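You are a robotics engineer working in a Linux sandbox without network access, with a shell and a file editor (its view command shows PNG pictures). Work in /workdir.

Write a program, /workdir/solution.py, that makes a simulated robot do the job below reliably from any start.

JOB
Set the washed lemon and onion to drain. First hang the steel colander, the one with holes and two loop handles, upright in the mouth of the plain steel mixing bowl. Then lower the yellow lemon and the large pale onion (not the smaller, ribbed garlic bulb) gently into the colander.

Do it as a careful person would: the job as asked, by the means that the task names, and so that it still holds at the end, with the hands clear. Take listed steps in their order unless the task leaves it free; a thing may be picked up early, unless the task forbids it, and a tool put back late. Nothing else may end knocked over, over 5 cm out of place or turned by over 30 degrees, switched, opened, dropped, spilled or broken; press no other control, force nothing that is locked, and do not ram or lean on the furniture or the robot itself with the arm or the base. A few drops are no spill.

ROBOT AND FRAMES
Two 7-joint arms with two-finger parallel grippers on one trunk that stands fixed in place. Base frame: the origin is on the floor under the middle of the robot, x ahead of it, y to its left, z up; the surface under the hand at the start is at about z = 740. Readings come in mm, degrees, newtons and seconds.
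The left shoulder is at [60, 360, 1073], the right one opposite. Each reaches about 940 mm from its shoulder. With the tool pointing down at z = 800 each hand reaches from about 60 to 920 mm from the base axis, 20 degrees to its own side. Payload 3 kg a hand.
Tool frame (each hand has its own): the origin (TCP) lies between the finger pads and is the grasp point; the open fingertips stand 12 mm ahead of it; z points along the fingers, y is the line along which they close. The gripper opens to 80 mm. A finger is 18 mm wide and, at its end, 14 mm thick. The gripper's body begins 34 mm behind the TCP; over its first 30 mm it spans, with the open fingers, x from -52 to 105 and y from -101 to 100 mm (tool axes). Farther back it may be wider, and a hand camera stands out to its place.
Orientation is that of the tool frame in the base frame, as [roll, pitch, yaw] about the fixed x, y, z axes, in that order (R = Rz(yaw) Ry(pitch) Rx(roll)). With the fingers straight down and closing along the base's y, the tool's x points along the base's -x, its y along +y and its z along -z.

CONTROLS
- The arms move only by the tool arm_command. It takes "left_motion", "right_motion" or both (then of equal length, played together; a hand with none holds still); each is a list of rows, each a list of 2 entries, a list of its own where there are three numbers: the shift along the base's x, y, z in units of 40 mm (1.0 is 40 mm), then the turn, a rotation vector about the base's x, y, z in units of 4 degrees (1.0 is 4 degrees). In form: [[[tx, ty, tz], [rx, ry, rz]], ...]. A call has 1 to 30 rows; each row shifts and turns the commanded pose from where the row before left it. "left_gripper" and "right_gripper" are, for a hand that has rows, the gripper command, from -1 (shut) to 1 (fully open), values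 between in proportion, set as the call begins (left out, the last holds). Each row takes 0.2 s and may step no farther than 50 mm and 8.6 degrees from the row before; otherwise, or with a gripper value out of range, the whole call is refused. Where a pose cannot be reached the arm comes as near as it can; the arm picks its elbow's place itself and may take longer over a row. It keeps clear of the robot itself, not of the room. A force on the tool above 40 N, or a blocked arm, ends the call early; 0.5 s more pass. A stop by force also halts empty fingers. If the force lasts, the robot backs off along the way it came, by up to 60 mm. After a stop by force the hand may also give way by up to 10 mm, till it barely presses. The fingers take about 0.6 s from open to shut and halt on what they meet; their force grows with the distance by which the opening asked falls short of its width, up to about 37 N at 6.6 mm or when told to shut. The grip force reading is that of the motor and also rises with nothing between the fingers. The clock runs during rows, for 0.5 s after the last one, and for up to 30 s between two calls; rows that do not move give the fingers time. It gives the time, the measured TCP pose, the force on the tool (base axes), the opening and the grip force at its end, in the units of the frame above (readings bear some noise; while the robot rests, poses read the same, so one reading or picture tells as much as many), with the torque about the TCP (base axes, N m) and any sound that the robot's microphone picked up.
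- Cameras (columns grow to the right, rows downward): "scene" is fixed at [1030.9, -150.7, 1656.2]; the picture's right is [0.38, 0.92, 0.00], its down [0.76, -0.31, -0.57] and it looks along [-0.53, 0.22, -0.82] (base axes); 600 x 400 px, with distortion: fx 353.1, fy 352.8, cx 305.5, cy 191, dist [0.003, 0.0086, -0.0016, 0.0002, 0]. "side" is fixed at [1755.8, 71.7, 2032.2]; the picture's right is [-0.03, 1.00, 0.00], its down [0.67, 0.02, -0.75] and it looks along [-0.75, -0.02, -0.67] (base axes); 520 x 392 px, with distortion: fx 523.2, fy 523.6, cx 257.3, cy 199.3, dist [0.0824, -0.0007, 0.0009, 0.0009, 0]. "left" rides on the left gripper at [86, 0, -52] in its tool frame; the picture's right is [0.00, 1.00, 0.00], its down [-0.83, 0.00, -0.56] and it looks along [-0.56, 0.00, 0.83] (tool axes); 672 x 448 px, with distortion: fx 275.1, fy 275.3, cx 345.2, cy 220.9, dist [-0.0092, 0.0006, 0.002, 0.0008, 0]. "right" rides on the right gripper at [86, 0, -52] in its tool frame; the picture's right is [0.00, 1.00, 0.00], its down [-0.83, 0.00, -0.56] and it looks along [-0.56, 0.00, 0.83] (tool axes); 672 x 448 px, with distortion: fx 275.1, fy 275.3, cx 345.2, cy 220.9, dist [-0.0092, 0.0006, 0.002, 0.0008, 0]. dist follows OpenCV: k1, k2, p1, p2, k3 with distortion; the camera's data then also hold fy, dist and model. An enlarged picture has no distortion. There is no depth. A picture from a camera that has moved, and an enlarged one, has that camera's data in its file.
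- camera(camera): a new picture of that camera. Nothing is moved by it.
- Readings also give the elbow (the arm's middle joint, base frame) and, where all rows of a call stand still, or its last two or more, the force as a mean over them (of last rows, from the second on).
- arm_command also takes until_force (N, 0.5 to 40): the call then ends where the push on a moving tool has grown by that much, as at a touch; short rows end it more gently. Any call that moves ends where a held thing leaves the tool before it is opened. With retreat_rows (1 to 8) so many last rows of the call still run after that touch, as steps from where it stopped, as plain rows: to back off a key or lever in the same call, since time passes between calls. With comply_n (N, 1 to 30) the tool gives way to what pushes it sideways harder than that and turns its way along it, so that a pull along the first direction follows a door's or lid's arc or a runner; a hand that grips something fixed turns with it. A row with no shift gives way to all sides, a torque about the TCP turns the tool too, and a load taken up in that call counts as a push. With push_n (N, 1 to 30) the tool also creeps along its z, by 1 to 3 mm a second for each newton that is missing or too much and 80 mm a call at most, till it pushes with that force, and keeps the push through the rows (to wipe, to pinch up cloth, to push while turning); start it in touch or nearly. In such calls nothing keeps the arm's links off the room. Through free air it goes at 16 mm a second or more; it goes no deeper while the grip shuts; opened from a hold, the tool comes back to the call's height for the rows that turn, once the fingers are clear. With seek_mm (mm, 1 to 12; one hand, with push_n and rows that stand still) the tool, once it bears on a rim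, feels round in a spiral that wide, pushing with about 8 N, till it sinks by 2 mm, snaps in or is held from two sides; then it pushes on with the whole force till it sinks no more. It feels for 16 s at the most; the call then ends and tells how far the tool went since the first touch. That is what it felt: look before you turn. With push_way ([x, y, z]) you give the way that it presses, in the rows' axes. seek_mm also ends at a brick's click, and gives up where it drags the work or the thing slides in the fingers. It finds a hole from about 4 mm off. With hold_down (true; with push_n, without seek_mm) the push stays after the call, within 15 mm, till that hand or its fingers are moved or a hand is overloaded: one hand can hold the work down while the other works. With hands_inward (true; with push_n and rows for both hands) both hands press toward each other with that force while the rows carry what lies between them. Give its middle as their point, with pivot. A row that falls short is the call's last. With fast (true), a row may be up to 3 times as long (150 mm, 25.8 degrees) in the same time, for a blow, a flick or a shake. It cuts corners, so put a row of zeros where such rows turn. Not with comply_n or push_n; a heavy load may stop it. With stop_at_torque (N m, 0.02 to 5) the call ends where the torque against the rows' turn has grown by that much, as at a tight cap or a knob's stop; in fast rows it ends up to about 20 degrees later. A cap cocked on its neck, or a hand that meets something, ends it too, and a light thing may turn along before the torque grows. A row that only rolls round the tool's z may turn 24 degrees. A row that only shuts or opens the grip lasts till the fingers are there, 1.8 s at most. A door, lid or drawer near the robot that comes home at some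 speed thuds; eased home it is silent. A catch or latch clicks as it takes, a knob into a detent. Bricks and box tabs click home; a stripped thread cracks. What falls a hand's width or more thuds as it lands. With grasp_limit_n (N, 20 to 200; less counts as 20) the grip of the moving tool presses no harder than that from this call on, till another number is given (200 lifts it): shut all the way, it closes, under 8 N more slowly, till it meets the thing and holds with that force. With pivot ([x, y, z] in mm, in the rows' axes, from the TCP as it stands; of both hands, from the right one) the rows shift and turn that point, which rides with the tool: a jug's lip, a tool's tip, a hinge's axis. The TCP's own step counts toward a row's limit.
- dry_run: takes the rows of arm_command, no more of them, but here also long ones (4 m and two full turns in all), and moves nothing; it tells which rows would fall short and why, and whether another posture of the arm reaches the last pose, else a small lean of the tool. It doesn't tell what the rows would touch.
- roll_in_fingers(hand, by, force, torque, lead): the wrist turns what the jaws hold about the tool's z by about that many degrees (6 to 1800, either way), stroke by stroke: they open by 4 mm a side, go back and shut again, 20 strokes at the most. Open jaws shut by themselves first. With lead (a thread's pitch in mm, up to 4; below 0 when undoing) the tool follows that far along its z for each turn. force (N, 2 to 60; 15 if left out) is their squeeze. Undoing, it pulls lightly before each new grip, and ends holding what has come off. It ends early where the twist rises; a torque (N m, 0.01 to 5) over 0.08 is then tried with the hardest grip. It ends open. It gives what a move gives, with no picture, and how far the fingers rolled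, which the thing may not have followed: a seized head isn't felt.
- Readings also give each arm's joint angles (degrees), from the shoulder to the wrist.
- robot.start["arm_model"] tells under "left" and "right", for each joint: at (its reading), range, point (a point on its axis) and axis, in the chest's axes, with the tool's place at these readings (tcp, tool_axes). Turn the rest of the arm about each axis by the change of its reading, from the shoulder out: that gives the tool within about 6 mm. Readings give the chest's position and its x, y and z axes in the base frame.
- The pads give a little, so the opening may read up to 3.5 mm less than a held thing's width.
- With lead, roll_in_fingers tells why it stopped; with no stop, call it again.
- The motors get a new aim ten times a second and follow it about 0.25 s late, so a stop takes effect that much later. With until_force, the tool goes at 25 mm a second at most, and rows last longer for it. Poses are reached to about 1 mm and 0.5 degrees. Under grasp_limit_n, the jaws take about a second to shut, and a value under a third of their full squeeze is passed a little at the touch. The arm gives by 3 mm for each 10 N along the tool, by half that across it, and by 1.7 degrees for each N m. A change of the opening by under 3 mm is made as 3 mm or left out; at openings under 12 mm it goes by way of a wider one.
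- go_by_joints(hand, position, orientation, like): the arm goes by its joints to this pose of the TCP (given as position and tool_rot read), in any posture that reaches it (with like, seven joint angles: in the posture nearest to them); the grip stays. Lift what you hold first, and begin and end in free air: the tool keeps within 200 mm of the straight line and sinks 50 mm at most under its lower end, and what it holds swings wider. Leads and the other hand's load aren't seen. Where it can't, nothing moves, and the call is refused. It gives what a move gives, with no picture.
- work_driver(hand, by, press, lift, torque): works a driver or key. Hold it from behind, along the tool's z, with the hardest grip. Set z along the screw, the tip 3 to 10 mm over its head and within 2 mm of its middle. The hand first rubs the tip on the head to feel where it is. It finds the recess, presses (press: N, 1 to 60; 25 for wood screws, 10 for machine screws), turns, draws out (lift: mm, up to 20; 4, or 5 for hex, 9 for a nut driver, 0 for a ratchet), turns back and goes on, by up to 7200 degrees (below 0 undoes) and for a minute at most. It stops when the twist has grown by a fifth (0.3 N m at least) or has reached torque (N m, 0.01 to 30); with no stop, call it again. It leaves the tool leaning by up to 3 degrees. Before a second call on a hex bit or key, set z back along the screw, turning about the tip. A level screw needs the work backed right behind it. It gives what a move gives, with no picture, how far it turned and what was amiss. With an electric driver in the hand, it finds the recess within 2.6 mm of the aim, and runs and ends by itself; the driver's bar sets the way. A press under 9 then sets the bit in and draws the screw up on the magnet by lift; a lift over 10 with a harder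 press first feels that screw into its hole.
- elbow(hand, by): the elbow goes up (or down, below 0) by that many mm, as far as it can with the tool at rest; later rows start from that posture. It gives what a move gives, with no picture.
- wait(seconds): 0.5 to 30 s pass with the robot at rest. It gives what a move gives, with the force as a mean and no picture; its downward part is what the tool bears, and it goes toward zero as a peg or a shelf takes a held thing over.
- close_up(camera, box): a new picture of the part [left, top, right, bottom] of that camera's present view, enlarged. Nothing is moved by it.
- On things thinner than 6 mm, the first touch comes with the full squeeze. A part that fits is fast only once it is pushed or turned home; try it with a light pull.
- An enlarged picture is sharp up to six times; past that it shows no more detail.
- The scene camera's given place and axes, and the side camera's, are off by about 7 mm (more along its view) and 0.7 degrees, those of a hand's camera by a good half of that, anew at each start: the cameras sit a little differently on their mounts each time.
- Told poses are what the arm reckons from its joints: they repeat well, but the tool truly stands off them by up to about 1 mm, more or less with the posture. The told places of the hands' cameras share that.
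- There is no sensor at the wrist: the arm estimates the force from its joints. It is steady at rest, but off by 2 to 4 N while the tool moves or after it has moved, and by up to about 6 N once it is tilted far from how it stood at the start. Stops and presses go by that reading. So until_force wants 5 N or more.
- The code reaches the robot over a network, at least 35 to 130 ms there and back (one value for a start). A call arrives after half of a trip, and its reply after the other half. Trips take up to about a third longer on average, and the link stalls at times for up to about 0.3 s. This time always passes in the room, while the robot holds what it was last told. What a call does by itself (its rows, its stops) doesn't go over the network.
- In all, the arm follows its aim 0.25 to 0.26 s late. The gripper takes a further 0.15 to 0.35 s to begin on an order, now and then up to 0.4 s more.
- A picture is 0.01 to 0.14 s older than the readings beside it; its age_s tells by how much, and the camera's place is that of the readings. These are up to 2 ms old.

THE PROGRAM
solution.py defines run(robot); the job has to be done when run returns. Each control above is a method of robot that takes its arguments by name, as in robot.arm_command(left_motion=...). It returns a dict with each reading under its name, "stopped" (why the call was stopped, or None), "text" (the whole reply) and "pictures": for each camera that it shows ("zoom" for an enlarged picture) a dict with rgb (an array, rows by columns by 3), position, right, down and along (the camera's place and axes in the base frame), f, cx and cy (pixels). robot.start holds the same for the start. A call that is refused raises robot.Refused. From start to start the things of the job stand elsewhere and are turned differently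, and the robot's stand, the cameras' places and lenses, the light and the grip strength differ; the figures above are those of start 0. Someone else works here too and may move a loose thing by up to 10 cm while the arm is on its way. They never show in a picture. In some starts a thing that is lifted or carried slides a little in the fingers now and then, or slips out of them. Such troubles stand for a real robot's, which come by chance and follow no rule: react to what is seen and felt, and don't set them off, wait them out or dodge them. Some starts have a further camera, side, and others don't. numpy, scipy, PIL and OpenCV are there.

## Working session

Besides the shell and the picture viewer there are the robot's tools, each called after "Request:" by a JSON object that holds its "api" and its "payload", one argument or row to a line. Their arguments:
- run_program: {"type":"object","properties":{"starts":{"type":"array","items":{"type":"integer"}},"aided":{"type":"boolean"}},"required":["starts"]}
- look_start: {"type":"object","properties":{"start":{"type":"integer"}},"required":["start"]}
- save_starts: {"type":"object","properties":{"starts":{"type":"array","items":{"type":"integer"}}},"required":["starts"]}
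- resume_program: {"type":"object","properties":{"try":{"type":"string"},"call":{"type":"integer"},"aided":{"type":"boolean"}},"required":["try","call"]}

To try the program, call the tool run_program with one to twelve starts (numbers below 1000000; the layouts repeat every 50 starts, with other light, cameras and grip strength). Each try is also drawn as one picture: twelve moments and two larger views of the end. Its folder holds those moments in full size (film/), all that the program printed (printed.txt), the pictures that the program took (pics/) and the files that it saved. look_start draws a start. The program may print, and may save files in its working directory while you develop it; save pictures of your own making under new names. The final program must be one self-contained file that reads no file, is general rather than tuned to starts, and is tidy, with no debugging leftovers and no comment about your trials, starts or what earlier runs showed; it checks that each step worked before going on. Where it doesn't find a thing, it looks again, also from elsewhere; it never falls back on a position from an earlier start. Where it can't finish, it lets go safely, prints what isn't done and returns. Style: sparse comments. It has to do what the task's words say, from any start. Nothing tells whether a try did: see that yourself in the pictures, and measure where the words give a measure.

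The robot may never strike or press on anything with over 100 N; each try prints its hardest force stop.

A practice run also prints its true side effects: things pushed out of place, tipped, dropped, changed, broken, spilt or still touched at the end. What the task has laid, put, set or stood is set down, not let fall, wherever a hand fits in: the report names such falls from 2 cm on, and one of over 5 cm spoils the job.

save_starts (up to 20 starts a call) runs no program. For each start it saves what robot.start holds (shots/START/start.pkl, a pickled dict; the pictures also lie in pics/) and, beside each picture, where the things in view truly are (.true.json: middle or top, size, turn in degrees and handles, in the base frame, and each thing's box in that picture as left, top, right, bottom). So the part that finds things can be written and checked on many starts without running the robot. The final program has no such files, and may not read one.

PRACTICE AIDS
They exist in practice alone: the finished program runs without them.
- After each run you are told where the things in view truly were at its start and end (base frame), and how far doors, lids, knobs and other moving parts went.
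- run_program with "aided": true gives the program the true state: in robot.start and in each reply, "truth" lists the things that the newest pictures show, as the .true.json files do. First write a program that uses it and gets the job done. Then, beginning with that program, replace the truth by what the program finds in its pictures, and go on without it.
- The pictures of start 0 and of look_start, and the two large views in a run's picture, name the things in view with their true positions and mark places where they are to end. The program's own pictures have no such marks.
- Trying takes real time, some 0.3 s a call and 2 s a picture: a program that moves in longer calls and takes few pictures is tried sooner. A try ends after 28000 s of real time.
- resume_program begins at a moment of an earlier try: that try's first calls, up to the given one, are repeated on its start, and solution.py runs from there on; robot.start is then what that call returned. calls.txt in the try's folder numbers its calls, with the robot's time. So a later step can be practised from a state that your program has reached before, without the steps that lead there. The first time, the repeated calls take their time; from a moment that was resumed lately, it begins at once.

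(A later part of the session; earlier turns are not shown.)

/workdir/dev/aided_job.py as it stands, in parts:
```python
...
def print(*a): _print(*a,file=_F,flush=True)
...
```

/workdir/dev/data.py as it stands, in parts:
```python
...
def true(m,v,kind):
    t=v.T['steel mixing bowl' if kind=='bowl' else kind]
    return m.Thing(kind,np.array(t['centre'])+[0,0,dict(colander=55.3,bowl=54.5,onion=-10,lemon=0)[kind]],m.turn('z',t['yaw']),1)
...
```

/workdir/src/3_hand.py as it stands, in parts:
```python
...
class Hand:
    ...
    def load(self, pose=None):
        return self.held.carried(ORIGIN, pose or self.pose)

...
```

```bash
cd /workdir && cat src/5_job.py; cat dev/spy.py; cat dev/ev.sh; cat dev/sub.py; ls dev runs
```

```text
def reachable(hand, plans, way_in):
    """The first of the best few plans whose pose the hand can reach along way_in(pose), or None."""
    return next((plan for plan in plans[:25] if hand.reaches(*way_in(plan.pose))), None)


class Job:
    """seen holds each thing as it was last seen, inside the fruit in the colander, failed the grips not to try again."""

    def __init__(self, robot):
        self.hands = Hand(robot, "left"), Hand(robot, "right")
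        self.seen, self.inside, self.failed = {}, [], []
        self.todo = ["colander", *FRUITS]

    def other(self, hand):
        return self.hands[hand is self.hands[0]]

    def in_bowl(self, thing):
        return thing.kind == "colander" and flat(thing.centre - self.seen["bowl"].centre) < 130

    def look_from(self, hand, poses):
        self.other(hand).park()
        pose = next((pose for pose in poses if hand.reaches(pose)), None)
        return hand.look() if pose and hand.travel(pose, opening=80) else None

    def look_down(self, hand, centre, back, yaw):
        """A view from over centre and at least back nearer to the shoulder, with the wrist turned inward by yaw."""
        outward = bearing(centre - hand.shoulder)
        eyes = [centre + 330 * UP - distance * heading(outward) for distance in range(back, back + 300, 50)]
        return self.look_from(hand, [camera_pose(eye, centre, outward - yaw * hand.side) for eye in eyes])

    def search(self):
        """Views of the table from one lookout after another, each with the place it looks at."""
        for (eye, target), hand in product(LOOKOUTS, self.hands):
            eye, target = np.array([eye, target]) * [1, hand.side, 1] + TABLE * UP
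            view = self.look_from(hand, [camera_pose(eye, target, 0)])
            if view:
                yield view, target

    def survey(self):
        things = [thing for view, target in islice(self.search(), 2) for kind in HEIGHTS
                  for thing in sightings(view, standing(kind, target), 400)]
        self.seen = {thing.kind: thing for thing in sorted(things, key=lambda thing: thing.score)}

    def leads(self, kind):
        if kind in self.seen:
            yield from [self.seen[kind]] * 2
        for view, target in self.search():
            yield from sightings(view, standing(kind, target), 400)

    def examine(self, hand, lead):
        """The thing near the lead as two views from above show it, and those views; or None."""
        above = self.look_down(hand, lead.centre, 0, 15)
        guess = above and likeliest(above, lead, 130)
        aslant = guess and self.look_down(hand, guess.centre, 130, -45)
        if not aslant:
            return None
        views = [above, aslant]
        in_bowl = self.in_bowl(guess)
        if not hand.camera.calibrated and not in_bowl and guess.kind in LIPS and is_steel(above, guess):
            views += filter(None, [self.look_down(hand, guess.centre, 0, 85)])
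            calibrate(views, guess)
        thing = recognise(views, guess, in_bowl)
        return thing and (thing, views)

    def locate(self, kind):
        """Find a thing and look at it closely. Gives the views."""
        for lead in self.leads(kind):
            hand = min(self.hands, key=lambda hand: flat(hand.shoulder - lead.centre))
            found = self.examine(hand, lead)
            if found:
                self.seen[kind], views = found
                return views
        raise Unfinished(f"the {kind} is nowhere to be seen")

    def check(self):
        """Look at the colander and note what is still to do."""
        views = self.locate("colander")
        colander, bowl = self.seen["colander"], self.seen["bowl"]
        in_bowl = self.in_bowl(colander)
        hangs = in_bowl and abs(colander.centre[2] - bowl.centre[2] - NESTED_RISE) < 6 and colander.tilt < MOST_TILT
        if hangs:
            self.seen["bowl"] = standing("bowl", colander.centre)
        self.inside = fruit_in(views, colander) if in_bowl else []
        self.todo = ["colander"] * (not hangs) + [kind for kind in FRUITS if kind not in {f.kind for f in self.inside}]
        return views

    def plan_grips(self, thing, views):
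        """For each hand, its grips on the thing that haven't failed before."""
        if thing.kind == "colander":
            plans = [plan_pinches(hand, thing, self.seen["bowl"]) for hand in self.hands]
        else:
            neighbours = [fruit for kind in self.todo if kind != thing.kind
                          for fruit in sightings(views[0], standing(kind, thing.centre), 220)]
            solid = np.vstack([each.surface() for each in [self.seen["bowl"], self.seen["colander"], *neighbours]])
            plans = [plan_grasps(hand, thing, solid, find_clutter(views, thing)) for hand in self.hands]
        return {hand: [plan for plan in own if not any(alike(plan.pose, pose, 25, 20) for pose in self.failed)]
                for hand, own in zip(self.hands, plans)}

    def approach(self, hand, thing, pose, opening):
        """Close in on a grip, with another look at each stage. Gives the thing in the tool frame, or None if it's off."""
        planned, stages = thing, STAGES[thing.kind]
        freedom = LYING if thing.kind in FRUITS else STANDING
        if not hand.travel(backed(pose, stages[0]), opening=opening):
            return None
        for distance, nearer in zip(stages, stages[1:]):
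            found = fit([hand.look()], thing, freedom)
            if found.score < 0.5 or found.distance(planned) > 9:
                return None
            pose, thing = shifted(pose, found.centre - thing.centre), replace(thing, centre=found.centre)
            if not hand.move(backed(pose, distance), backed(pose, nearer), step=5, until_force=7):
                return None
        found = fit([hand.look()], thing, freedom)
        return thing.carried(pose, ORIGIN) if found.score > 0.25 and found.distance(thing) < 9 else None

    def pick_up(self, thing, views):
        """Take a thing that the views have just shown. Gives the hand that holds it, or None."""
        plans, distance = self.plan_grips(thing, views), STAGES[thing.kind][0]
        for hand in sorted(filter(plans.get, plans), key=lambda hand: (not hand.camera.calibrated, plans[hand][0])):
            self.other(hand).park()
            plan = reachable(hand, plans[hand], lambda pose: (hand.aloft(backed(pose, distance)), backed(pose, distance), pose))
            if plan:
                break
        else:
            raise Unfinished(f"there is no safe grip on the {thing.kind}")
        held = self.approach(hand, thing, plan.pose, plan.opening)
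        if held and hand.take(held):
            away = (thing.centre - self.seen["bowl"].centre) * [1, 1, 0]
            away = unit(away) * max(0.0, 185 - flat(away)) if thing.kind in FRUITS else 0
            hand.move(shifted(hand.aim, 12 * UP), shifted(hand.aim, 60 * UP + away), step=8)
            return hand
        self.failed.append(plan.pose)
        hand.move(backed(plan.pose, distance), step=15)
        return None

    def watch(self, hand, vessel):
        """A view of the vessel from the hand that doesn't carry, with the carrying one masked out."""
        watcher, target = self.other(hand), vessel.centre + 25 * UP
        poses = [camera_pose(target + 335 * UP - distance * heading(-yaw * watcher.side), target, -yaw * watcher.side)
                 for distance, yaw in product((420, 350), (100, 80, 60))]
        if not watcher.is_at(poses[0]):
            pose = next((pose for pose in poses if watcher.reaches(pose)), watcher.aim)
            watcher.travel(pose)
        view = watcher.look()
        for box in np.vstack([hand_boxes(hand.opening), [WRIST_BOX]]):
            view.hide(corners(box, hand.pose))
        return view

    def unchanged(self, hand, kind, closely):
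        """Whether the load and the vessel of that kind are seen where they were taken to be. Notes any change."""
        side, own = self.watch(hand, self.seen[kind]), hand.look()
        load = slid(own if hand.held.kind in FRUITS else side, hand.load(), hand.pose)
        if load:
            hand.held = load.carried(hand.pose, ORIGIN)
        shift = drift(own.hide(hand.load().surface()), side.hide(hand.load().surface()), self.seen[kind], closely)
        if shift is None:
            return False
        for thing in (self.seen[kind], *self.inside):
            thing.centre = thing.centre + shift
        return not load and not shift.any()

    def deliver(self, hand):
        """Lower the load into its vessel and let go; if that fails, put it back."""
        kind = "bowl" if hand.held.kind == "colander" else "colander"
        for attempt in range(TRIES):
            if not hand.holds():
                break
            vessel = self.seen[kind]
            plans = (plan_hangs(hand, hand.held, hand.aim, vessel) if kind == "bowl"
                     else plan_releases(hand, vessel, self.inside))
            plan = reachable(hand, plans, lambda pose: (hand.aloft(pose), pose))
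            if not plan:
                break
            pose = plan.pose
            if (hand.travel(hand.aloft(pose)) and self.unchanged(hand, kind, closely=True)
                    and hand.move(shifted(pose, 45 * UP), step=5, until_force=8)
                    and self.unchanged(hand, kind, closely=False)):
                hand.move(shifted(pose, -plan.depth * UP), step=2, until_force=5)
                if hand.pose[0][2] - pose[0][2] < 8 + 3 * attempt:
                    self.seen[hand.held.kind] = hand.load()
                    hand.release()
                    return
            hand.grip(0)
        load = hand.load() if not hand.holds() else hand.load(hand.taken_at)
        self.seen[load.kind] = standing(load.kind, load.centre)
        hand.put_back()

    def work(self):
        self.survey()
        self.locate("bowl")
        tries = dict.fromkeys(self.todo, 0)
        views = self.check()
        while self.todo:
            kind = self.todo[0]
            tries[kind] += 1
            if tries[kind] > TRIES:
                raise Unfinished(f"{TRIES} tries at the {kind} failed")
            if kind in FRUITS:
                views = self.locate(kind)
            carrier = self.pick_up(self.seen[kind], views)
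            if carrier:
                self.deliver(carrier)
            if carrier or kind == "colander":
                views = self.check()

    def clear_hands(self):
        for hand in sorted(self.hands, key=lambda hand: hand.held is None):
            if hand.held:
                hand.put_back()
            hand.park()


def run(robot):
    job = Job(robot)
    try:
        job.work()
        print("The colander hangs in the bowl, with the lemon and the onion in it.")
    except (Unfinished, robot.Refused) as trouble:
        print(f"Not done: placing the {', the '.join(job.todo)}, because {trouble}.")
    finally:
        job.clear_hands()


# ---------------- development only ----------------
import pickle, time, traceback
np.set_printoptions(precision=1,suppress=True,linewidth=200)
_F=open('dev.txt','w'); _S=None
def log(*a): print(f"{_S.last.get('clock',0):6.1f}",*a,file=_F,flush=True)
NAMES=dict(colander='colander',bowl='steel mixing bowl',lemon='lemon',onion='onion')
class Spy:
    def __init__(s,robot):
        s.r=robot; s.start=robot.start; s.Refused=robot.Refused; s.T={}; s.log=[]; s.tag='start'; s.last={}; s.take(robot.start); s.n=0
    def take(s,o):
        s.last.update({k:v for k,v in o.items() if k not in('pictures','truth','text')})
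        for t in o.get('truth',[]): s.T[t['name']]=t
        for c,p in o.get('pictures',{}).items():
            if c in('left','right'): s.log.append(dict(tag=s.tag,cam=c,pic=p,read=dict(s.last),truth=o.get('truth')))
    def __getattr__(s,n):
        def f(**k):
            o=getattr(s.r,n)(**k); s.take(o); s.n+=1
            if n=='arm_command':
                h='left' if 'left_motion' in k else 'right'
                if o['stopped']: log('  STOP',s.n,h,o[h+'_position'],o[h+'_opening'],o['stopped'][:110])
                extra={a:b for a,b in o.items() if 'sound' in a or 'heard' in a or 'micro' in a}
                if extra: log('  SOUND',extra)
            if n=='dry_run' and 'fall short' in o['text']: log('  DRY',o['text'][:160].replace('\n',' '))
            return o
        return f
def show(t):
    if t is None: return 'None'
    s=f"{t.kind} {t.centre} s{t.score:.2f} tilt{t.tilt:.1f} yaw{bearing(t.frame[:,0]):.0f}"
    T=_S.T.get(NAMES[t.kind])
    if T: s+=f" | err {t.centre-np.array(T['centre'])-[0,0,dict(colander=55.3,bowl=54.5,onion=-10,lemon=0)[t.kind]]} yaw{wrap(bearing(t.frame[:,0])-T['yaw'],180):.0f} T{T.get('tilt')}"
    return s
def hook(owner,name,before=None,after=None):
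    g=globals(); f=g[name] if owner is None else getattr(owner,name)
    def w(*a,**k):
        if before: before(*a,**k)
        t=time.process_time(); r=f(*a,**k)
        if after: after(r,time.process_time()-t,*a,**k)
        return r
    if owner is None: g[name]=w
    else: setattr(owner,name,w)
def sp(h,p): y,l,o=h.split(p); return f'yaw{y:.0f} lean{l[:2]}'
def tag(t): _S.tag=t
def truth(): return ' '.join(f"{k[:3]}{_S.T[n]['centre']}t{_S.T[n].get('tilt')}" for k,n in NAMES.items() if n in _S.T)
hook(Job,'survey',lambda j:tag('survey'),lambda r,t,j:[log('survey',show(x)) for x in j.seen.values()])
hook(Job,'examine',lambda j,h,l:(tag('ex_'+l.kind),log('examine',h.name,l.kind,l.centre,'pic',len(_S.log))),lambda r,t,j,h,l:log('  ->',show(r and r[0]),f'{t:.1f}s'))
hook(None,'calibrate',None,lambda r,t,v,g:log('  calib',v[0].camera.calibrated,spin_of(v[0].camera.twist),v[0].camera.mount-CAMERA_MOUNT))
hook(None,'has_holes',None,lambda r,t,view,vessel:_S.tag.startswith('ex') and log('  holes',r,round(float((lambda s:np.std(s-blur(s,3)))(np.log(sample(view.grey,view.project(plane_grid(vessel.place(-92*UP),vessel.frame,20,1.0)))))),4)))
hook(Job,'check',None,lambda r,t,j:(log('check',j.todo),[log('  inside',show(f)) for f in j.inside]))
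def _ap(j,h,t,p,o):
    tag('app_'+t.kind); log('approach',h.name,t.kind,p[0],sp(h,p),'pic',len(_S.log)); _S.verbose=True
def _ap2(r,t,*a): _S.verbose=False; log('  ->',r and r.centre)
hook(Job,'approach',_ap,_ap2)
Spy.verbose=False
hook(None,'fit',None,lambda r,t,*a,**k:_S.verbose and log('    fit',show(r)))
hook(Hand,'take',None,lambda r,t,h,th:log('take',r,h.opening,'call',_S.n))
def _un(j,h,k,closely): tag('rev_'+h.held.kind); log('review',h.name,h.pose[0],h.opening,'pic',len(_S.log),'load',show(h.load()))
def _un2(r,t,*a,**k): _S.verbose=False; log('  ->',r)
hook(Job,'unchanged',_un,_un2)
hook(None,'slid',None,lambda r,t,*a:r and log('  SLID',show(r)))
hook(None,'drift',None,lambda r,t,o,s,v,c:(r is None or r.any()) and log('  DRIFT',r,'was',show(v)))
def _pl(r,t,h,*a): log('plans',len(r),f'{t:.1f}s',r and f'{h.name} c{r[0].cost:.0f} {r[0].pose[0]} {sp(h,r[0].pose)}')
for n in('plan_pinches','plan_grasps','plan_releases'): hook(None,n,None,_pl)
def _rel(h):
    log('release',h.name,h.pose[0],h.opening,h.held and h.load().centre,'call',_S.n)
    if _S.T: tag('release'); h.look(); log('  truth',truth())
hook(Hand,'release',_rel)
hook(Hand,'put_back',lambda h:log('PUT BACK',h.holds()))
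hook(Hand,'move',None,lambda r,t,h,*p,**k:r or log('  move failed',h.name,h.pose[0],'goal',p[-1][0],np.linalg.norm(spin_of(h.pose[1]@p[-1][1].T)).round(1)))
_run=run
def run(robot):
    global _S
    _S=Spy(robot)
    try: _run(_S)
    except BaseException: log(traceback.format_exc()); raise
    finally:
        log('END',_S.n,'calls',len(_S.log),'pics',truth()); pickle.dump(_S.log,open('log.pkl','wb'))
#!/bin/bash
for d in runs/$1_*; do echo "== $d"; grep -E "DRY|SLID|DRIFT|PUT BACK|SOUND|-> None|-> False|take False|left the tool|calib False|Error|move failed" $d/dev.txt | grep -v "^ *[0-9.]*   move failed.*XX" | cut -c1-${2:-150} | head -${3:-14}; done
def sub(f,a,b):
    s=open(f).read(); assert s.count(a)==1,(f,a,s.count(a)); open(f,'w').write(s.replace(a,b))
H='src/1_head.py';V='src/2_vision.py';D='src/3_hand.py';P='src/4_plan.py';J='src/5_job.py'
dev:
aided_job.py
base.py
calib.pkl
data.py
ev.sh
mont.py
prof.py
rel.py
rel2.py
rel3.py
spy.py
sub.py
t_arm.py
t_arm2.py
t_arm3.py
t_cal.py
t_cal2.py
t_cal3.py
t_cal4.py
t_cal5.py
t_drift.py
t_fruit.py
t_gap.py
t_own.py
t_pads.py
t_pinch.py
t_rev.py
t_watch.py
tab.py

runs:
003_start0
004_start0
005_start0
006_start0
007_start8
008_start1
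009_start1
010_start10
010_start13
010_start15
010_start2
010_start21
010_start22
010_start26
010_start4
010_start6
010_start8
011_start2
012_start0
012_start1
012_start10
012_start3
012_start4
012_start5
012_start6
012_start7
012_start8
012_start9
013_start11
013_start12
013_start13
013_start14
013_start15
013_start16
013_start3
013_start7
013_start8
013_start9
014_start13
014_start16
014_start17
014_start18
014_start19
014_start20
014_start21
014_start22
014_start23
014_start24
014_start25
014_start26
015_start27
015_start28
015_start29
016_start29
017_start29
018_start29
019_start29
```

```bash
cd /workdir && cat dev/t_pinch.py dev/data.py; ls shots | wc -l; ls runs/013_start13 runs/013_start13/film; cat runs/015_start29/printed.txt
```

```text
import sys; sys.path.insert(0,'dev')
from data import *
m=lib()
for n in range(30):
    S=pickle.load(open(f'shots/{n}/start.pkl','rb')); T={}
    for f in glob.glob(f'shots/{n}/**/*.true.json',recursive=True):
        j=json.load(open(f)); T.update({t['name']:t for t in (j if isinstance(j,list) else j['things'])})
    v=types.SimpleNamespace(T=T); rb=types.SimpleNamespace(start=S)
    c,b=true(m,v,'colander'),true(m,v,'bowl'); out=f"{n:2} c{c.centre[:2]} {m.bearing(c.frame[:,0]):4.0f} b{b.centre[:2]}"; t=time.time()
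    for s in('left','right'):
        h=m.Hand(rb,s); P=m.plan_pinches(h,c,b)
        if P:
            p=P[0]; g=m.plan_hangs(h,c.carried(p.pose,m.ORIGIN),p.pose,b)[0]
            out+=f" | {s[0]} n{len(P)} c{p.cost+840:3.0f} at{m.bearing(p.pose[0]-c.centre):4.0f} off{h.split(p.pose)[2]:3.0f} o{h.overreach(p.pose):4.0f} hang{m.bearing(g.pose[0]-b.centre):4.0f} off{h.split(g.pose)[2]:3.0f} o{h.overreach(g.pose):4.0f}"
    print(out,f'{time.time()-t:.1f}s')
import pickle,glob,json,numpy as np,cv2,types,sys,time
np.set_printoptions(precision=1,suppress=True,linewidth=220)
def logs(pattern='runs/0*/log.pkl'):
    for f in sorted(glob.glob(pattern)):
        yield f.split('/')[1],pickle.load(open(f,'rb'))
def save(name,ims,nc,labels=None):
    h=max(i.shape[0] for i in ims); w=max(i.shape[1] for i in ims); out=[]
    for k,i in enumerate(ims):
        if i.ndim==2: i=np.dstack([i]*3)
        c=np.zeros((h,w,3),np.uint8); c[:i.shape[0],:i.shape[1]]=np.clip(i,0,255)
        if labels: cv2.putText(c,str(labels[k]),(4,14),0,0.45,(255,0,255),1)
        out.append(c)
    while len(out)%nc: out.append(np.zeros_like(out[0]))
    cv2.imwrite('view/'+name+'.png',np.vstack([np.hstack(out[i:i+nc]) for i in range(0,len(out),nc)])[...,::-1])
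def lib():
    m=types.ModuleType('lib'); sys.modules['lib']=m
    for f in sorted(glob.glob('src/*.py')):
        exec(compile(open(f).read(),f,'exec'),m.__dict__)
    return m
def mkview(m,e,cam):
    n=e['cam']; pose=(np.array(e['read'][n+'_position'],float),m.turn('xyz',e['read'][n+'_tool_rot']))
    v=m.View(e['pic'],cam,pose,e['read'][n+'_opening']); v.tag=e['tag']; v.cam=n; v.T={t['name']:t for t in (e['truth'] or [])}; v.read=e['read']; v.seen=e.get('seen'); return v
CAL=pickle.load(open('dev/calib.pkl','rb'))
def views(m,L,tags=None,name=None):
    T={}
    for e in L:
        e['seen']={t['name'] for t in e['truth'] or []}; T.update({t['name']:t for t in e['truth'] or []}); e['truth']=list(T.values())
    H={n:m.Camera() for n in('left','right')}
    for n,h in H.items():
        if (name,n) in CAL: h.twist=m.spin(CAL[name,n][0]); h.mount=CAL[name,n][1]
        for e in [e for e in L if e['cam']==n and e['tag']!='start'][:1]: mkview(m,e,h).hues
    return H,[mkview(m,e,H[e['cam']]) for e in L if e['cam'] in H and (tags is None or tags(e['tag']))]
def true(m,v,kind):
    t=v.T['steel mixing bowl' if kind=='bowl' else kind]
    return m.Thing(kind,np.array(t['centre'])+[0,0,dict(colander=55.3,bowl=54.5,onion=-10,lemon=0)[kind]],m.turn('z',t['yaw']),1)
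def draw(v,P,im=None,c=(255,0,0)):
    im=v.rgb.copy() if im is None else im
    for p in v.project(P):
        if abs(p).max()<2000: cv2.circle(im,(int(p[0]+.5),int(p[1]+.5)),0,c,-1)
    return im
def horizon(m,v,f): return f.outline(v.position,np.arange(0,360,3.0))
30
runs/013_start13:
calls.txt
dev.txt
film
film.png
log.pkl
pics
printed.txt
solution.py

runs/013_start13/film:
00_0s.png
01_14s.png
02_40s.png
03_54s.png
04_68s.png
05_81s.png
06_100s.png
07_111s.png
08_124s.png
09_141s.png
10_168s.png
11_182s.png
The colander hangs in the bowl, with the lemon and the onion in it.
```

```bash
cd /workdir && cat runs/014_start20/dev.txt | cut -c1-200 | head -120; head -c 1500 runs/014_start20/calls.txt
```

```text
  10.6 survey onion [ 840.1 -222.2  769. ] s1.00 tilt0.0 yaw-0 | err [-0.9  5.8  0. ] yaw89 T0
  10.6 survey colander [419.8 167.5 854.6] s0.97 tilt0.0 yaw-0 | err [-3.2  2.5  3.3] yaw-87 T0
  10.6 survey bowl [ 469.4 -212.1  849.5] s1.00 tilt0.0 yaw-0 | err [-1.6  6.9  0. ] yaw90 T0
  10.6 survey lemon [ 731.6 -123.8  768.2] s1.00 tilt0.0 yaw-74 | err [-0.4  3.2  0.2] yaw8 T0
  10.6 examine right bowl [ 469.4 -212.1  849.5] pic 4
  23.8   calib True [-0.1  0.2  0.3] [-2.2 -4.9 -0.7]
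  23.8   holes False 0.0032
  23.8   -> bowl [ 470.8 -219.   849.7] s1.00 tilt0.0 yaw0 | err [-0.2  0.   0.2] yaw-90 T0 0.5s
  23.8 examine left colander [419.8 167.5 854.6] pic 7
  41.6   calib True [ 0.1 -0.1  0. ] [-2.6 -2.3  2.3]
  41.6   holes True 0.0555
  41.6   -> colander [422.6 165.4 851.6] s1.00 tilt0.0 yaw86 | err [-0.4  0.4  0.3] yaw-1 T0 0.4s
  41.6 check ['colander', 'lemon', 'onion']
  41.6 plans 20 0.1s left c-832 [520.3 158.6 840.1] yaw-94 lean[ 0.8 12. ]
  41.6 plans 28 0.2s right c-838 [520.3 158.6 840.1] yaw86 lean[ 0.8 12. ]
  47.1 approach right colander [520.3 158.6 840.1] yaw86 lean[ 0.8 12. ] pic 10
  51.6     fit colander [423.1 164.9 851.7] s1.00 tilt0.0 yaw86 | err [ 0.1 -0.1  0.4] yaw-1 T0
  56.3     fit colander [423.5 164.8 851.8] s0.91 tilt0.0 yaw86 | err [ 0.5 -0.2  0.5] yaw-1 T0
  59.6     fit colander [423.6 161.6 852. ] s0.85 tilt0.0 yaw86 | err [ 0.6 -3.4  0.7] yaw-1 T0
  59.6   -> [ 0.  98.2  9.1]
  61.8 take True 2.6 call 37
  70.2 review right [ 567.6 -237.1  995.5] 2.6 pic 13 load colander [ 470.7 -219.7 1002.7] s1.00 tilt2.5 yaw80 | err [-3.3 -0.7  1.4] yaw-0 T3
  74.9   -> True
  79.5 review right [ 568.4 -237.   912.1] 2.6 pic 15 load colander [ 471.5 -219.6  919.3] s1.00 tilt2.5 yaw80 | err [-3.5 -0.6  1. ] yaw-0 T3
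  79.5   -> True
  85.3 release right [ 568.3 -237.1  865.9] 2.6 [ 471.4 -219.7  873.1] call 48
  85.3   truth col[474.0, -219.0, 817.0]t3 bow[471.0, -219.0, 795.0]t0 lem[732.0, -127.0, 768.0]t0 oni[841.0, -228.0, 779.0]t0
  89.2 examine right colander [ 471.4 -219.7  873.1] pic 18
 101.4   holes True 0.0249
 101.4   -> colander [ 466.9 -218.2  863. ] s1.00 tilt3.5 yaw80 | err [-4.1  0.8 -0.3] yaw0 T4 0.9s
 101.4 check ['lemon', 'onion']
 101.4 examine right lemon [ 731.6 -123.8  768.2] pic 20
 109.5   -> lemon [ 732.3 -129.9  768. ] s1.00 tilt0.0 yaw-78 | err [ 0.3 -2.9  0. ] yaw4 T0 0.3s
 109.5 plans 67 0.2s left c16 [ 731.8 -129.4  770.1] yaw-69 lean[-11.2 -12.7]
 109.5 plans 410 0.7s right c3 [ 732.3 -129.9  769. ] yaw100 lean[ 0. -0.]
 109.5 approach right lemon [ 732.3 -129.9  769. ] yaw100 lean[ 0. -0.] pic 22
 116.6     fit lemon [ 732.6 -130.8  767.8] s0.80 tilt0.1 yaw-82 | err [ 0.6 -3.8 -0.2] yaw-0 T0
 120.1     fit lemon [ 732.5 -130.6  767.5] s0.82 tilt0.1 yaw-81 | err [ 0.5 -3.6 -0.5] yaw1 T0
 123.3     fit lemon [ 731.3 -127.4  767.5] s0.95 tilt0.0 yaw-78 | err [-0.7 -0.4 -0.5] yaw4 T0
 123.3   -> [0. 0. 1.]
 125.8 take True 54.4 call 72
 128.8 plans 10 0.2s right c815 [ 436.  -226.5  810.6] yaw70 lean[-7.4 17.8]
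 134.2 review right [ 436.9 -225.9  940. ] 54.0 pic 25 load lemon [ 436.6 -226.   939.1] s1.00 tilt19.5 yaw-107 | err [-1.4 -4.   0.1] yaw3 T19
 138.6   -> True
 143.3 review right [ 436.3 -225.8  855.4] 54.0 pic 27 load lemon [ 436.  -225.9  854.5] s1.00 tilt19.5 yaw-107 | err [-2.  -3.9  0.5] yaw3 T19
 143.3   -> True
 149.4 release right [ 436.3 -226.2  807. ] 54.0 [ 436.  -226.3  806.1] call 83
 149.4   truth col[471.0, -219.0, 808.0]t4 bow[471.0, -219.0, 795.0]t0 lem[438.0, -223.0, 806.0]t19 oni[841.0, -228.0, 779.0]t0
 153.3 examine right colander [ 466.9 -218.2  863. ] pic 30
 164.9   holes True 0.0256
 164.9   -> colander [ 466.7 -218.3  862.6] s1.00 tilt3.8 yaw80 | err [-4.3  0.7 -0.7] yaw0 T4 0.9s
 164.9 check ['onion']
 164.9   inside lemon [ 431.6 -227.7  801. ] s1.00 tilt0.0 yaw68 | err [-1.4 -3.7  2. ] yaw-3 T10
 164.9 examine right onion [ 840.1 -222.2  769. ] pic 32
 174.3   -> onion [ 839.9 -228.1  769.1] s1.00 tilt0.1 yaw-0 | err [-1.1 -0.1  0.1] yaw89 T0 0.2s
 174.3 plans 0 0.1s []
 174.3 plans 167 0.4s right c25 [ 838.8 -225.1  773.6] yaw110 lean[-32.9 -12. ]
 174.3 approach right onion [ 838.8 -225.1  773.6] yaw110 lean[-32.9 -12. ] pic 34
 182.8     fit onion [ 841.2 -227.1  769.1] s1.00 tilt0.1 yaw-0 | err [0.2 0.9 0.1] yaw89 T0
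 186.6     fit onion [ 841.3 -227.2  769.1] s1.00 tilt0.1 yaw0 | err [0.3 0.8 0.1] yaw89 T0
 189.9     fit onion [ 840.9 -227.8  769. ] s1.00 tilt0.1 yaw-0 | err [-0.1  0.2  0. ] yaw89 T0
 189.9   -> [ 0.  -0.   5.5]
 192.1 take True 72.2 call 108
 195.1 plans 10 0.3s right c819 [ 494.5 -202.5  821.5] yaw162 lean[  6.1 -17.3]
 200.8 review right [ 495.3 -202.7  939.8] 72.2 pic 37 load onion [ 496.9 -202.2  934.6] s1.00 tilt22.7 yaw55 | err [-3.1  2.8  1.6] yaw88 T22
 205.2   -> True
 209.6 review right [ 496.  -202.1  866.5] 72.2 pic 39 load onion [ 497.6 -201.5  861.3] s1.00 tilt22.7 yaw55 | err [-2.4  2.5  1.3] yaw88 T22
 209.6   -> True
 215.6 release right [ 496.5 -201.8  818.9] 72.2 [ 498.1 -201.2  813.7] call 119
 215.6   truth col[471.0, -219.0, 808.0]t4 bow[471.0, -219.0, 795.0]t0 lem[433.0, -224.0, 799.0]t10 oni[501.0, -204.0, 823.0]t23
 219.3 examine right colander [ 466.7 -218.3  862.6] pic 42
 234.4   holes True 0.0307
 234.4   -> colander [ 466.9 -217.4  862.5] s1.00 tilt4.1 yaw80 | err [-4.1  1.6 -0.8] yaw-0 T4 0.9s
 234.4 check []
 234.4   inside lemon [ 432.2 -228.4  801.3] s1.00 tilt0.0 yaw75 | err [-0.8 -3.4  1.3] yaw-1 T11
 234.4   inside onion [ 492.8 -193.9  802.3] s0.97 tilt0.0 yaw-0 | err [-1.2  1.1 -0.7] yaw35 T8
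 238.1 END 130 calls 44 pics col[471.0, -219.0, 808.0]t4 bow[471.0, -219.0, 795.0]t0 lem[433.0, -225.0, 800.0]t11 oni[494.0, -195.0, 813.0]t8
1 2.6 s arm_command
2 2.7 s dry_run
3 4.3 s arm_command
4 4.4 s camera
5 7.8 s arm_command
6 7.8 s dry_run
7 10.6 s arm_command
8 10.7 s camera
9 11.6 s dry_run
10 14.0 s arm_command
11 14.2 s camera
12 14.4 s dry_run
13 18.0 s arm_command
14 18.1 s camera
15 18.2 s dry_run
16 23.8 s arm_command
17 23.9 s camera
18 28.8 s arm_command
19 28.9 s dry_run
20 31.9 s arm_command
21 32.0 s camera
22 32.2 s dry_run
23 35.8 s arm_command
24 35.9 s camera
25 36.0 s dry_run
26 41.6 s arm_command
27 41.7 s camera
28 47.1 s arm_command
29 47.2 s dry_run
30 51.6 s arm_command
31 51.7 s camera
32 56.3 s arm_command
33 56.4 s camera
34 58.8 s arm_command
35 59.6 s arm_command
36 59.7 s camera
37 61.8 s arm_command
38 64.7 s arm_command
39 64.8 s dry_run
40 70.2 s arm_command
41 70.3 s dry_run
42 74.9 s arm_command
43 75.0 s camera
44 75.1 s camera
45 79.5 s arm_command
46 79.6 s camera
47 79.7 s camera
48 85.3 s arm_command
49 85.4 s camera
50 87.5 s arm_command
51 89.2 s arm_command
52 93.8 s arm_command
53 93.9 s dry_run
54 97.5 s arm_command
55 97.6 s camera
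56 97.8 s dry_run
57 101.4 s arm_command
58 101.5 s camera
59 102.4 s dry_run
60 105.8 s arm_command
61 105.9 s camera
62 106.2 s dry_run
63 109.5 s arm_command
64 109.6 s camera
65 111.0 s dry_run
66 116.6 s arm_command
67 116.7 s camera
68 120.1 s arm_command
69 120.2 s camera
70 123.3 s arm_command
71 123.4 s camera
72 125.8 s arm_command
73 128.8 s arm_command
74 129.2 s dry_run
75 134.2 s arm_command
76 134.2 s dry_run
77 138.6 s
```

```bash
cd /workdir && python3 dev/t_pinch.py; python3 - <<'E'
import json,glob,collections
H=collections.defaultdict(list)
for n in range(30):
    T={}
    for f in glob.glob(f'shots/{n}/**/*.true.json',recursive=True):
        j=json.load(open(f)); T.update({t['name']:t for t in (j if isinstance(j,list) else j['things'])})
    for k,t in T.items(): H[k].append((t.get('size'),t.get('centre')))
for k,v in H.items(): print(k,len(v),v[0])
E
```

```text
 0 c[470. 200.]   90 b[ 417. -159.] | l n22 c  3 at  -0 off 28 o-228 hang  -0 off  4 o -90 | r n24 c  8 at 180 off 16 o-181 hang 140 off 38 o -61 0.4s
 1 c[570. 200.]   90 b[ 522. -141.] | l n30 c  3 at 180 off 24 o -84 hang 180 off  9 o-204 | r n19 c  2 at 180 off  9 o-131 hang 180 off 14 o -74 0.5s
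 2 c[470. 200.]   90 b[ 457. -225.] | l n22 c  7 at  -0 off 28 o-228 hang  20 off 23 o -53 | r n24 c  9 at 180 off 16 o-181 hang 130 off 37 o -68 0.4s
 3 c[419. 234.]  -95 b[ 455. -106.] | l n17 c  4 at  -5 off 34 o-197 hang  -0 off  2 o -99 | r n26 c  3 at 175 off 27 o-158 hang 170 off  7 o -61 0.4s
 4 c[520. 200.]   90 b[ 504. -224.] | l n30 c  9 at  -0 off 29 o-180 hang  40 off 40 o -65 | r n20 c  5 at 180 off 12 o-158 hang 150 off 12 o -64 0.5s
 5 c[397. 173.]   91 b[ 422. -157.] | l n18 c  2 at   1 off 21 o-191 hang  -0 off  3 o -88 | r n28 c  2 at   1 off  5 o -85 hang  -0 off 21 o-213 0.5s
 6 c[509. 163.]   84 b[ 590. -120.] | l n30 c  9 at-176 off 11 o -53 hang 180 off  3 o-180 | r n23 c  2 at 174 off 18 o-182 hang 170 off  4 o-156 0.5s
 7 c[470. 200.]   90 b[ 462. -171.] | l n22 c  4 at  -0 off 28 o-228 hang  10 off 11 o -68 | r n24 c  6 at 180 off 16 o-181 hang 150 off 22 o -61 0.5s
 8 c[570. 150.]   90 b[ 528. -342.] | l n30 c  4 at 180 off 18 o-106 hang 160 off  4 o -62 | r n19 c  6 at 180 off  6 o-172 hang 140 off  7 o -58 0.4s
 9 c[520. 250.]   90 b[493. -88.] | l n32 c  3 at  -0 off 34 o-191 hang  -0 off  5 o -82 | r n18 c  2 at 180 off 14 o-114 hang 180 off  6 o -83 0.5s
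10 c[520. 150.]   90 b[ 478. -134.] | l n30 c  2 at 180 off 15 o -64 hang 180 off 12 o-233 | r n22 c  3 at 180 off 10 o-200 hang 170 off  2 o -58 0.5s
11 c[412. 134.]   80 b[ 469. -155.] | l n20 c  4 at -10 off 27 o-230 hang  -0 off  0 o -56 | r n29 c  2 at -10 off 12 o-124 hang -10 off 15 o-234 0.5s
12 c[419. 186.]   89 b[ 426. -183.] | l n19 c  3 at  -1 off 25 o-209 hang  -0 off  4 o -66 | r n28 c  2 at  -1 off  6 o -64 hang  -0 off 24 o-207 0.4s
13 c[520. 250.]   90 b[ 481. -215.] | l n32 c  8 at  -0 off 34 o-191 hang  30 off 31 o -65 | r n18 c  7 at 180 off 14 o-114 hang 140 off 26 o -71 0.4s
14 c[429. 237.]  -88 b[ 430. -196.] | l n17 c  4 at   2 off 29 o-202 hang  -0 off  5 o -54 | r n22 c 10 at-178 off 18 o-168 hang 130 off 43 o -66 0.3s
15 c[468. 313.]  176 b[ 540. -120.] | l n33 c  7 at  86 off 34 o-106 hang  80 off 73 o-191 | r n20 c 12 at -94 off 76 o-136 hang-100 off108 o-147 0.5s
16 c[411. 259.]   77 b[ 402. -308.] | l n17 c 12 at -13 off 43 o-185 hang  40 off 50 o -72 | r n27 c  9 at -23 off 31 o -62 hang -20 off 23 o-145 0.3s
17 c[520. 200.]   90 b[ 468. -180.] | l n30 c  5 at  -0 off 29 o-180 hang  10 off 11 o -57 | r n20 c  6 at 180 off 12 o-158 hang 150 off 20 o -60 0.4s
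18 c[402. 191.]   90 b[ 490. -120.] | l n19 c  2 at  -0 off 24 o-191 hang  -0 off  3 o -64 | r n28 c  2 at  -0 off  6 o -70 hang  -0 off 21 o-191 0.5s
19 c[420. 200.]   90 b[ 370. -195.] | l n19 c  3 at  -0 off 26 o-205 hang  -0 off  9 o -94 | r n27 c  4 at  -0 off  6 o -52 hang  -0 off 23 o-151 0.4s
20 c[423. 165.]   87 b[ 471. -219.] | l n20 c  8 at  -3 off 25 o-222 hang  30 off 32 o -69 | r n28 c  2 at  -3 off  6 o -80 hang  -0 off 30 o-240 0.4s
21 c[485. 407.]   84 b[ 467. -165.] | l n25 c  7 at  -6 off 55 o-236 hang  -0 off  1 o -51 | r n4 c 32 at-156 off  4 o -33 hang 150 off 22 o -69 0.3s
22 c[469. 233.]   -4 b[ 471. -139.] | l n35 c  8 at  86 off 45 o -97 hang  80 off 78 o-234 | r n26 c 12 at -94 off100 o-198 hang -90 off 62 o -98 0.6s
23 c[409. 273.]  100 b[ 401. -111.] | l n18 c  3 at  10 off 26 o-171 hang  10 off 11 o-153 | r n21 c  8 at-170 off 13 o-158 hang 150 off 34 o -65 0.4s
24 c[430. 146.]   90 b[ 433. -229.] | l n20 c  5 at  -0 off 20 o-233 hang  20 off 25 o -67 | r n28 c  2 at  -0 off  2 o -84 hang  -0 off 29 o-201 0.4s
25 c[478.  34.]  168 b[ 484. -257.] | l n40 c  9 at  78 off 61 o-164 hang  80 off 85 o-143 | r n41 c 11 at  78 off 75 o-107 hang  80 off101 o-182 0.7s
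26 c[491.  65.]  180 b[ 459. -186.] | l n39 c 10 at  90 off 70 o-137 hang  90 off 93 o-229 | r n40 c 11 at  90 off 84 o -91 hang  90 off101 o-181 0.8s
27 c[471. 121.]   83 b[ 478. -245.] | l n31 c 10 at  -7 off 26 o-194 hang  40 off 43 o -69 | r n28 c  2 at  -7 off  5 o -83 hang -10 off 24 o-235 0.5s
28 c[451. 161.]   88 b[ 463. -129.] | l n21 c  3 at  -2 off 25 o-232 hang  -0 off  1 o -78 | r n28 c  2 at  -2 off  4 o -62 hang  -0 off 20 o-219 0.5s
29 c[470. 150.]   90 b[ 454. -246.] | l n29 c  7 at  -0 off 23 o-213 hang  30 off 34 o -62 | r n28 c  4 at  -0 off  0 o -52 hang  -0 off 32 o-217 0.5s
colander 30 ([270.0, 213.0, 113.0], [470.0, 200.0, 796.0])
mixing bowl 29 ([78.0, 78.0], None)
lemon 30 ([84.0, 58.0, 57.0], [727.0, -210.0, 768.0])
onion 30 ([74.0, 74.0, 78.0], [832.0, -179.0, 779.0])
steel mixing bowl 30 ([229.0, 225.0, 110.0], [417.0, -159.0, 795.0])
piece of mozzarella 21 ([31.0, 28.0, 6.0], [694.0, 475.0, 754.0])
basil leaf 19 ([30.0, 16.0, 1.0], [764.0, 405.0, 752.0])
plain pizza base 18 ([236.0, 236.0, 13.0], [740.0, 120.0, 750.0])
pizza pan 17 ([280.0, 280.0, 14.0], [740.0, 425.0, 747.0])
margherita pizza 10 ([236.0, 236.0, 13.0], [740.0, 425.0, 750.0])
tomato 22 (None, [738.0, -520.0, 788.0])
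mushroom 11 ([50.0, 50.0, 44.0], [837.0, -434.0, 782.0])
wooden spoon 12 ([269.0, 43.0, 14.0], [840.0, -326.0, 747.0])
cherry tomato 6 ([30.0, 30.0, 27.0], [850.0, -470.0, 776.0])
wooden board 5 ([300.0, 210.0, 22.0], [740.0, -475.0, 751.0])
```

View /workdir/runs/015_start29/film.png

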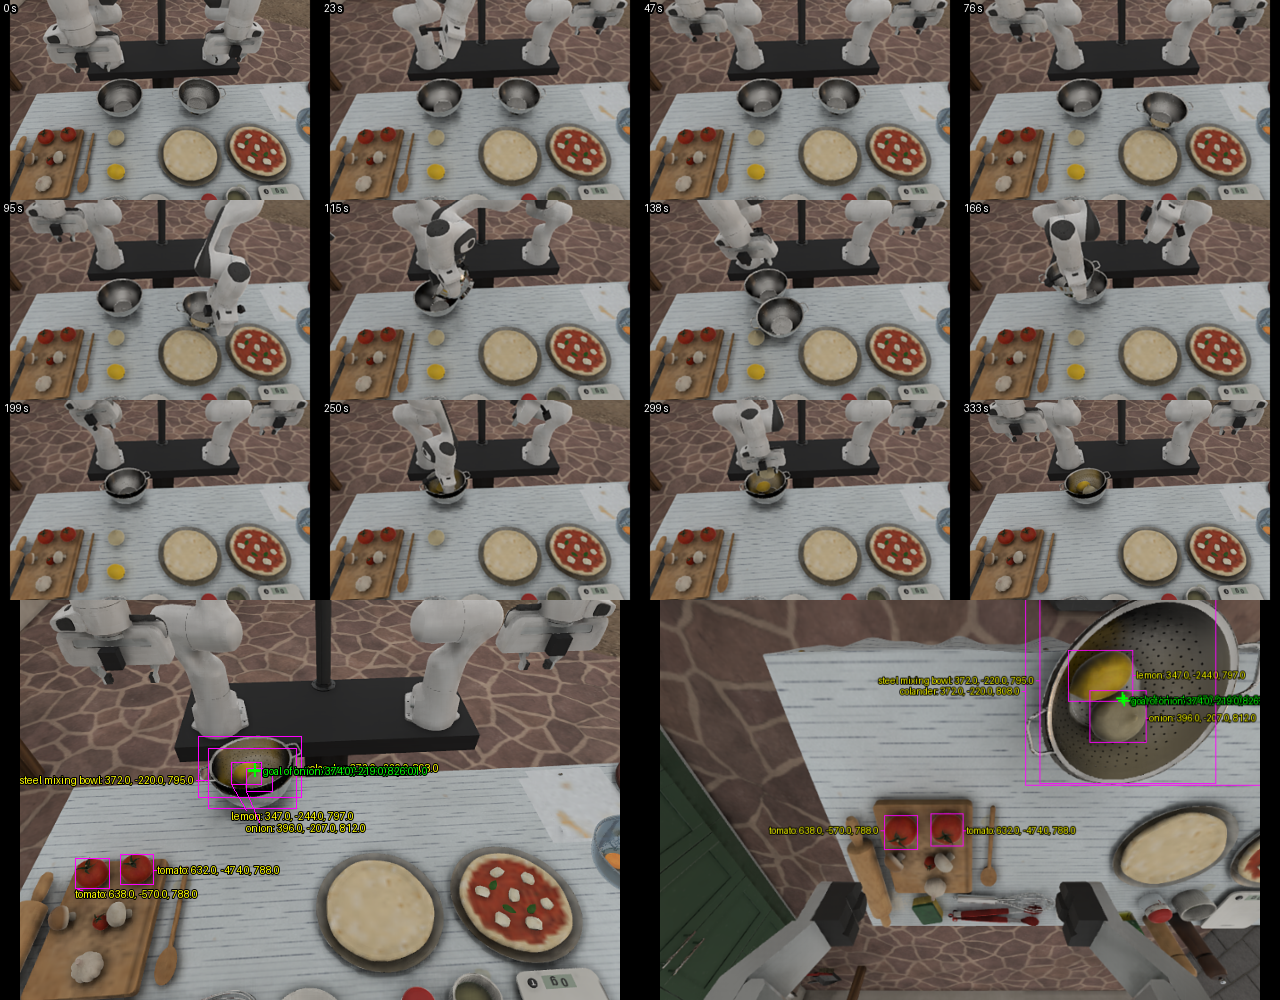

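```bash
cd /workdir && cp -r src old/src_a && cat dev/t_drift.py dev/t_own.py | head -80; grep -n "review\|DRIFT\|STOP\|take\|PUT" runs/015_start29/dev.txt runs/013_start13/dev.txt 2>/dev/null | cut -c1-200; ls runs/015_start29
```

```text
import sys; sys.path.insert(0,'dev')
from t_own import *
rng=np.random.default_rng(1)
for name,L in logs(sys.argv[1]):
    if name.endswith('start3'): continue
    C,A=setup(L); nest=None; last=None
    for i,v in enumerate(A):
        if v is None: continue
        if v.tag=='ex_colander' and A[i-1].tag=='ex_colander' and true(m,v,'colander').rise>5: nest=m.recognise([A[i-1],v],m.replace(true(m,v,'colander'),frame=np.eye(3)),True); n0=true(m,v,'colander').centre
        if not v.tag.startswith('rev') or v.pose[0][2]<1050: continue
        own=A[i+1]; k=v.tag[4:]; closely=own.pose[0][2]>930+30*(k=='colander')
        if (k,closely)==last: continue
        last=(k,closely)
        for box in np.vstack([m.hand_boxes(own.read[own.cam+'_opening']),[m.WRIST_BOX]]): v.hide(m.corners(box,own.pose))
        load=true(m,own,k); ves=true(m,own,'bowl') if k=='colander' else m.replace(nest,centre=nest.centre+(true(m,own,'colander').centre-n0)*[1,1,0])
        v.hide(load.surface()); own.hide(load.surface()); out=[]; t=time.time()
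        for d in (0,7,15,25,50,100):
            s=d*m.heading(rng.uniform(0,360)); r=m.drift(own,v,m.replace(ves,centre=ves.centre-s),closely)
            out.append(f"{d}:"+('None' if r is None else 'same' if not r.any() else f"{np.linalg.norm(r-s):.0f}"))
        print(name,k,closely,out,f'{(time.time()-t)/6:.1f}s')
import sys; sys.path.insert(0,'dev')
from data import *
m=lib()
def prep(L):
    T={}
    for e in L:
        T.update({t['name']:t for t in e['truth'] or []}); e['truth']=list(T.values())
def setup(L):
    prep(L); C={}; A=[None]*len(L)
    for cam,kind in(('right','bowl'),('left','colander')):
        c=C[cam]=m.Camera(); V=[]
        for i,e in enumerate(L):
            if e['cam']!=cam or e['tag']=='start': continue
            v=A[i]=mkview(m,e,c)
            if e['tag']=='survey': v.hues
            if e['tag']=='ex_'+kind and len(V)<3:
                V.append(v)
                if len(V)==3:
                    m.calibrate(V,m.likeliest(V[0],true(m,V[0],kind),130)); c.info=f"{c.calibrated} pads {m.find_pads(v) is not None} {m.spin_of(c.twist)} {c.mount-m.CAMERA_MOUNT}"
    return C,A
if __name__=='__main__':
  rng=np.random.default_rng(0)
  for name,L in logs(sys.argv[1]):
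    C,A=setup(L); print(name,[c.info for c in C.values()])
    nest=None; last=None
    for i,v in enumerate(A):
        if v is None: continue
        if v.tag=='ex_colander' and A[i-1].tag=='ex_colander' and true(m,v,'colander').rise>5: nest=m.recognise([A[i-1],v],m.replace(true(m,v,'colander'),frame=np.eye(3)),True)
        if not v.tag.startswith('rev') or v.read[v.cam+'_opening']>79 or v.pose[0][2]>1050: continue
        k=v.tag[4:]; key=(k,v.pose[0][2]>930+30*(k=='colander'))
        if key==last: continue
        last=key
        load=true(m,v,k); ves=true(m,v,'bowl') if k=='colander' else nest
        v.hide(load.surface())
        f=m.fit([v],ves,m.STANDING); sh=m.find_edges(v,f,5)[3]
        bad=[]
        for d in(5,8,12,20,30,50,80):
            for a in range(0,360,45):
                g=m.fit([v],m.replace(ves,centre=ves.centre+d*m.heading(a)),m.STANDING)
                if g.score>0.7 and g.distance(f)>3: bad.append(f"{d}:{g.distance(f):.0f}/{g.score:.2f}")
        print('   ',k,v.pose[0][2],f"share{sh:.2f} s{f.score:.2f}",(f.centre-ves.centre)[:2],bad)
runs/013_start13/dev.txt:29:  72.9 take True 2.6 call 48
runs/013_start13/dev.txt:31:  77.5   STOP 51 left [390.9, 292.7, 995.7] 0.0 stopped in row 6 (left hand): the held thing left the tool; the commanded pose is now the measured one
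runs/013_start13/dev.txt:34:  79.0 PUT BACK False
calls.txt
film
film.png
pics
printed.txt
solution.py
```

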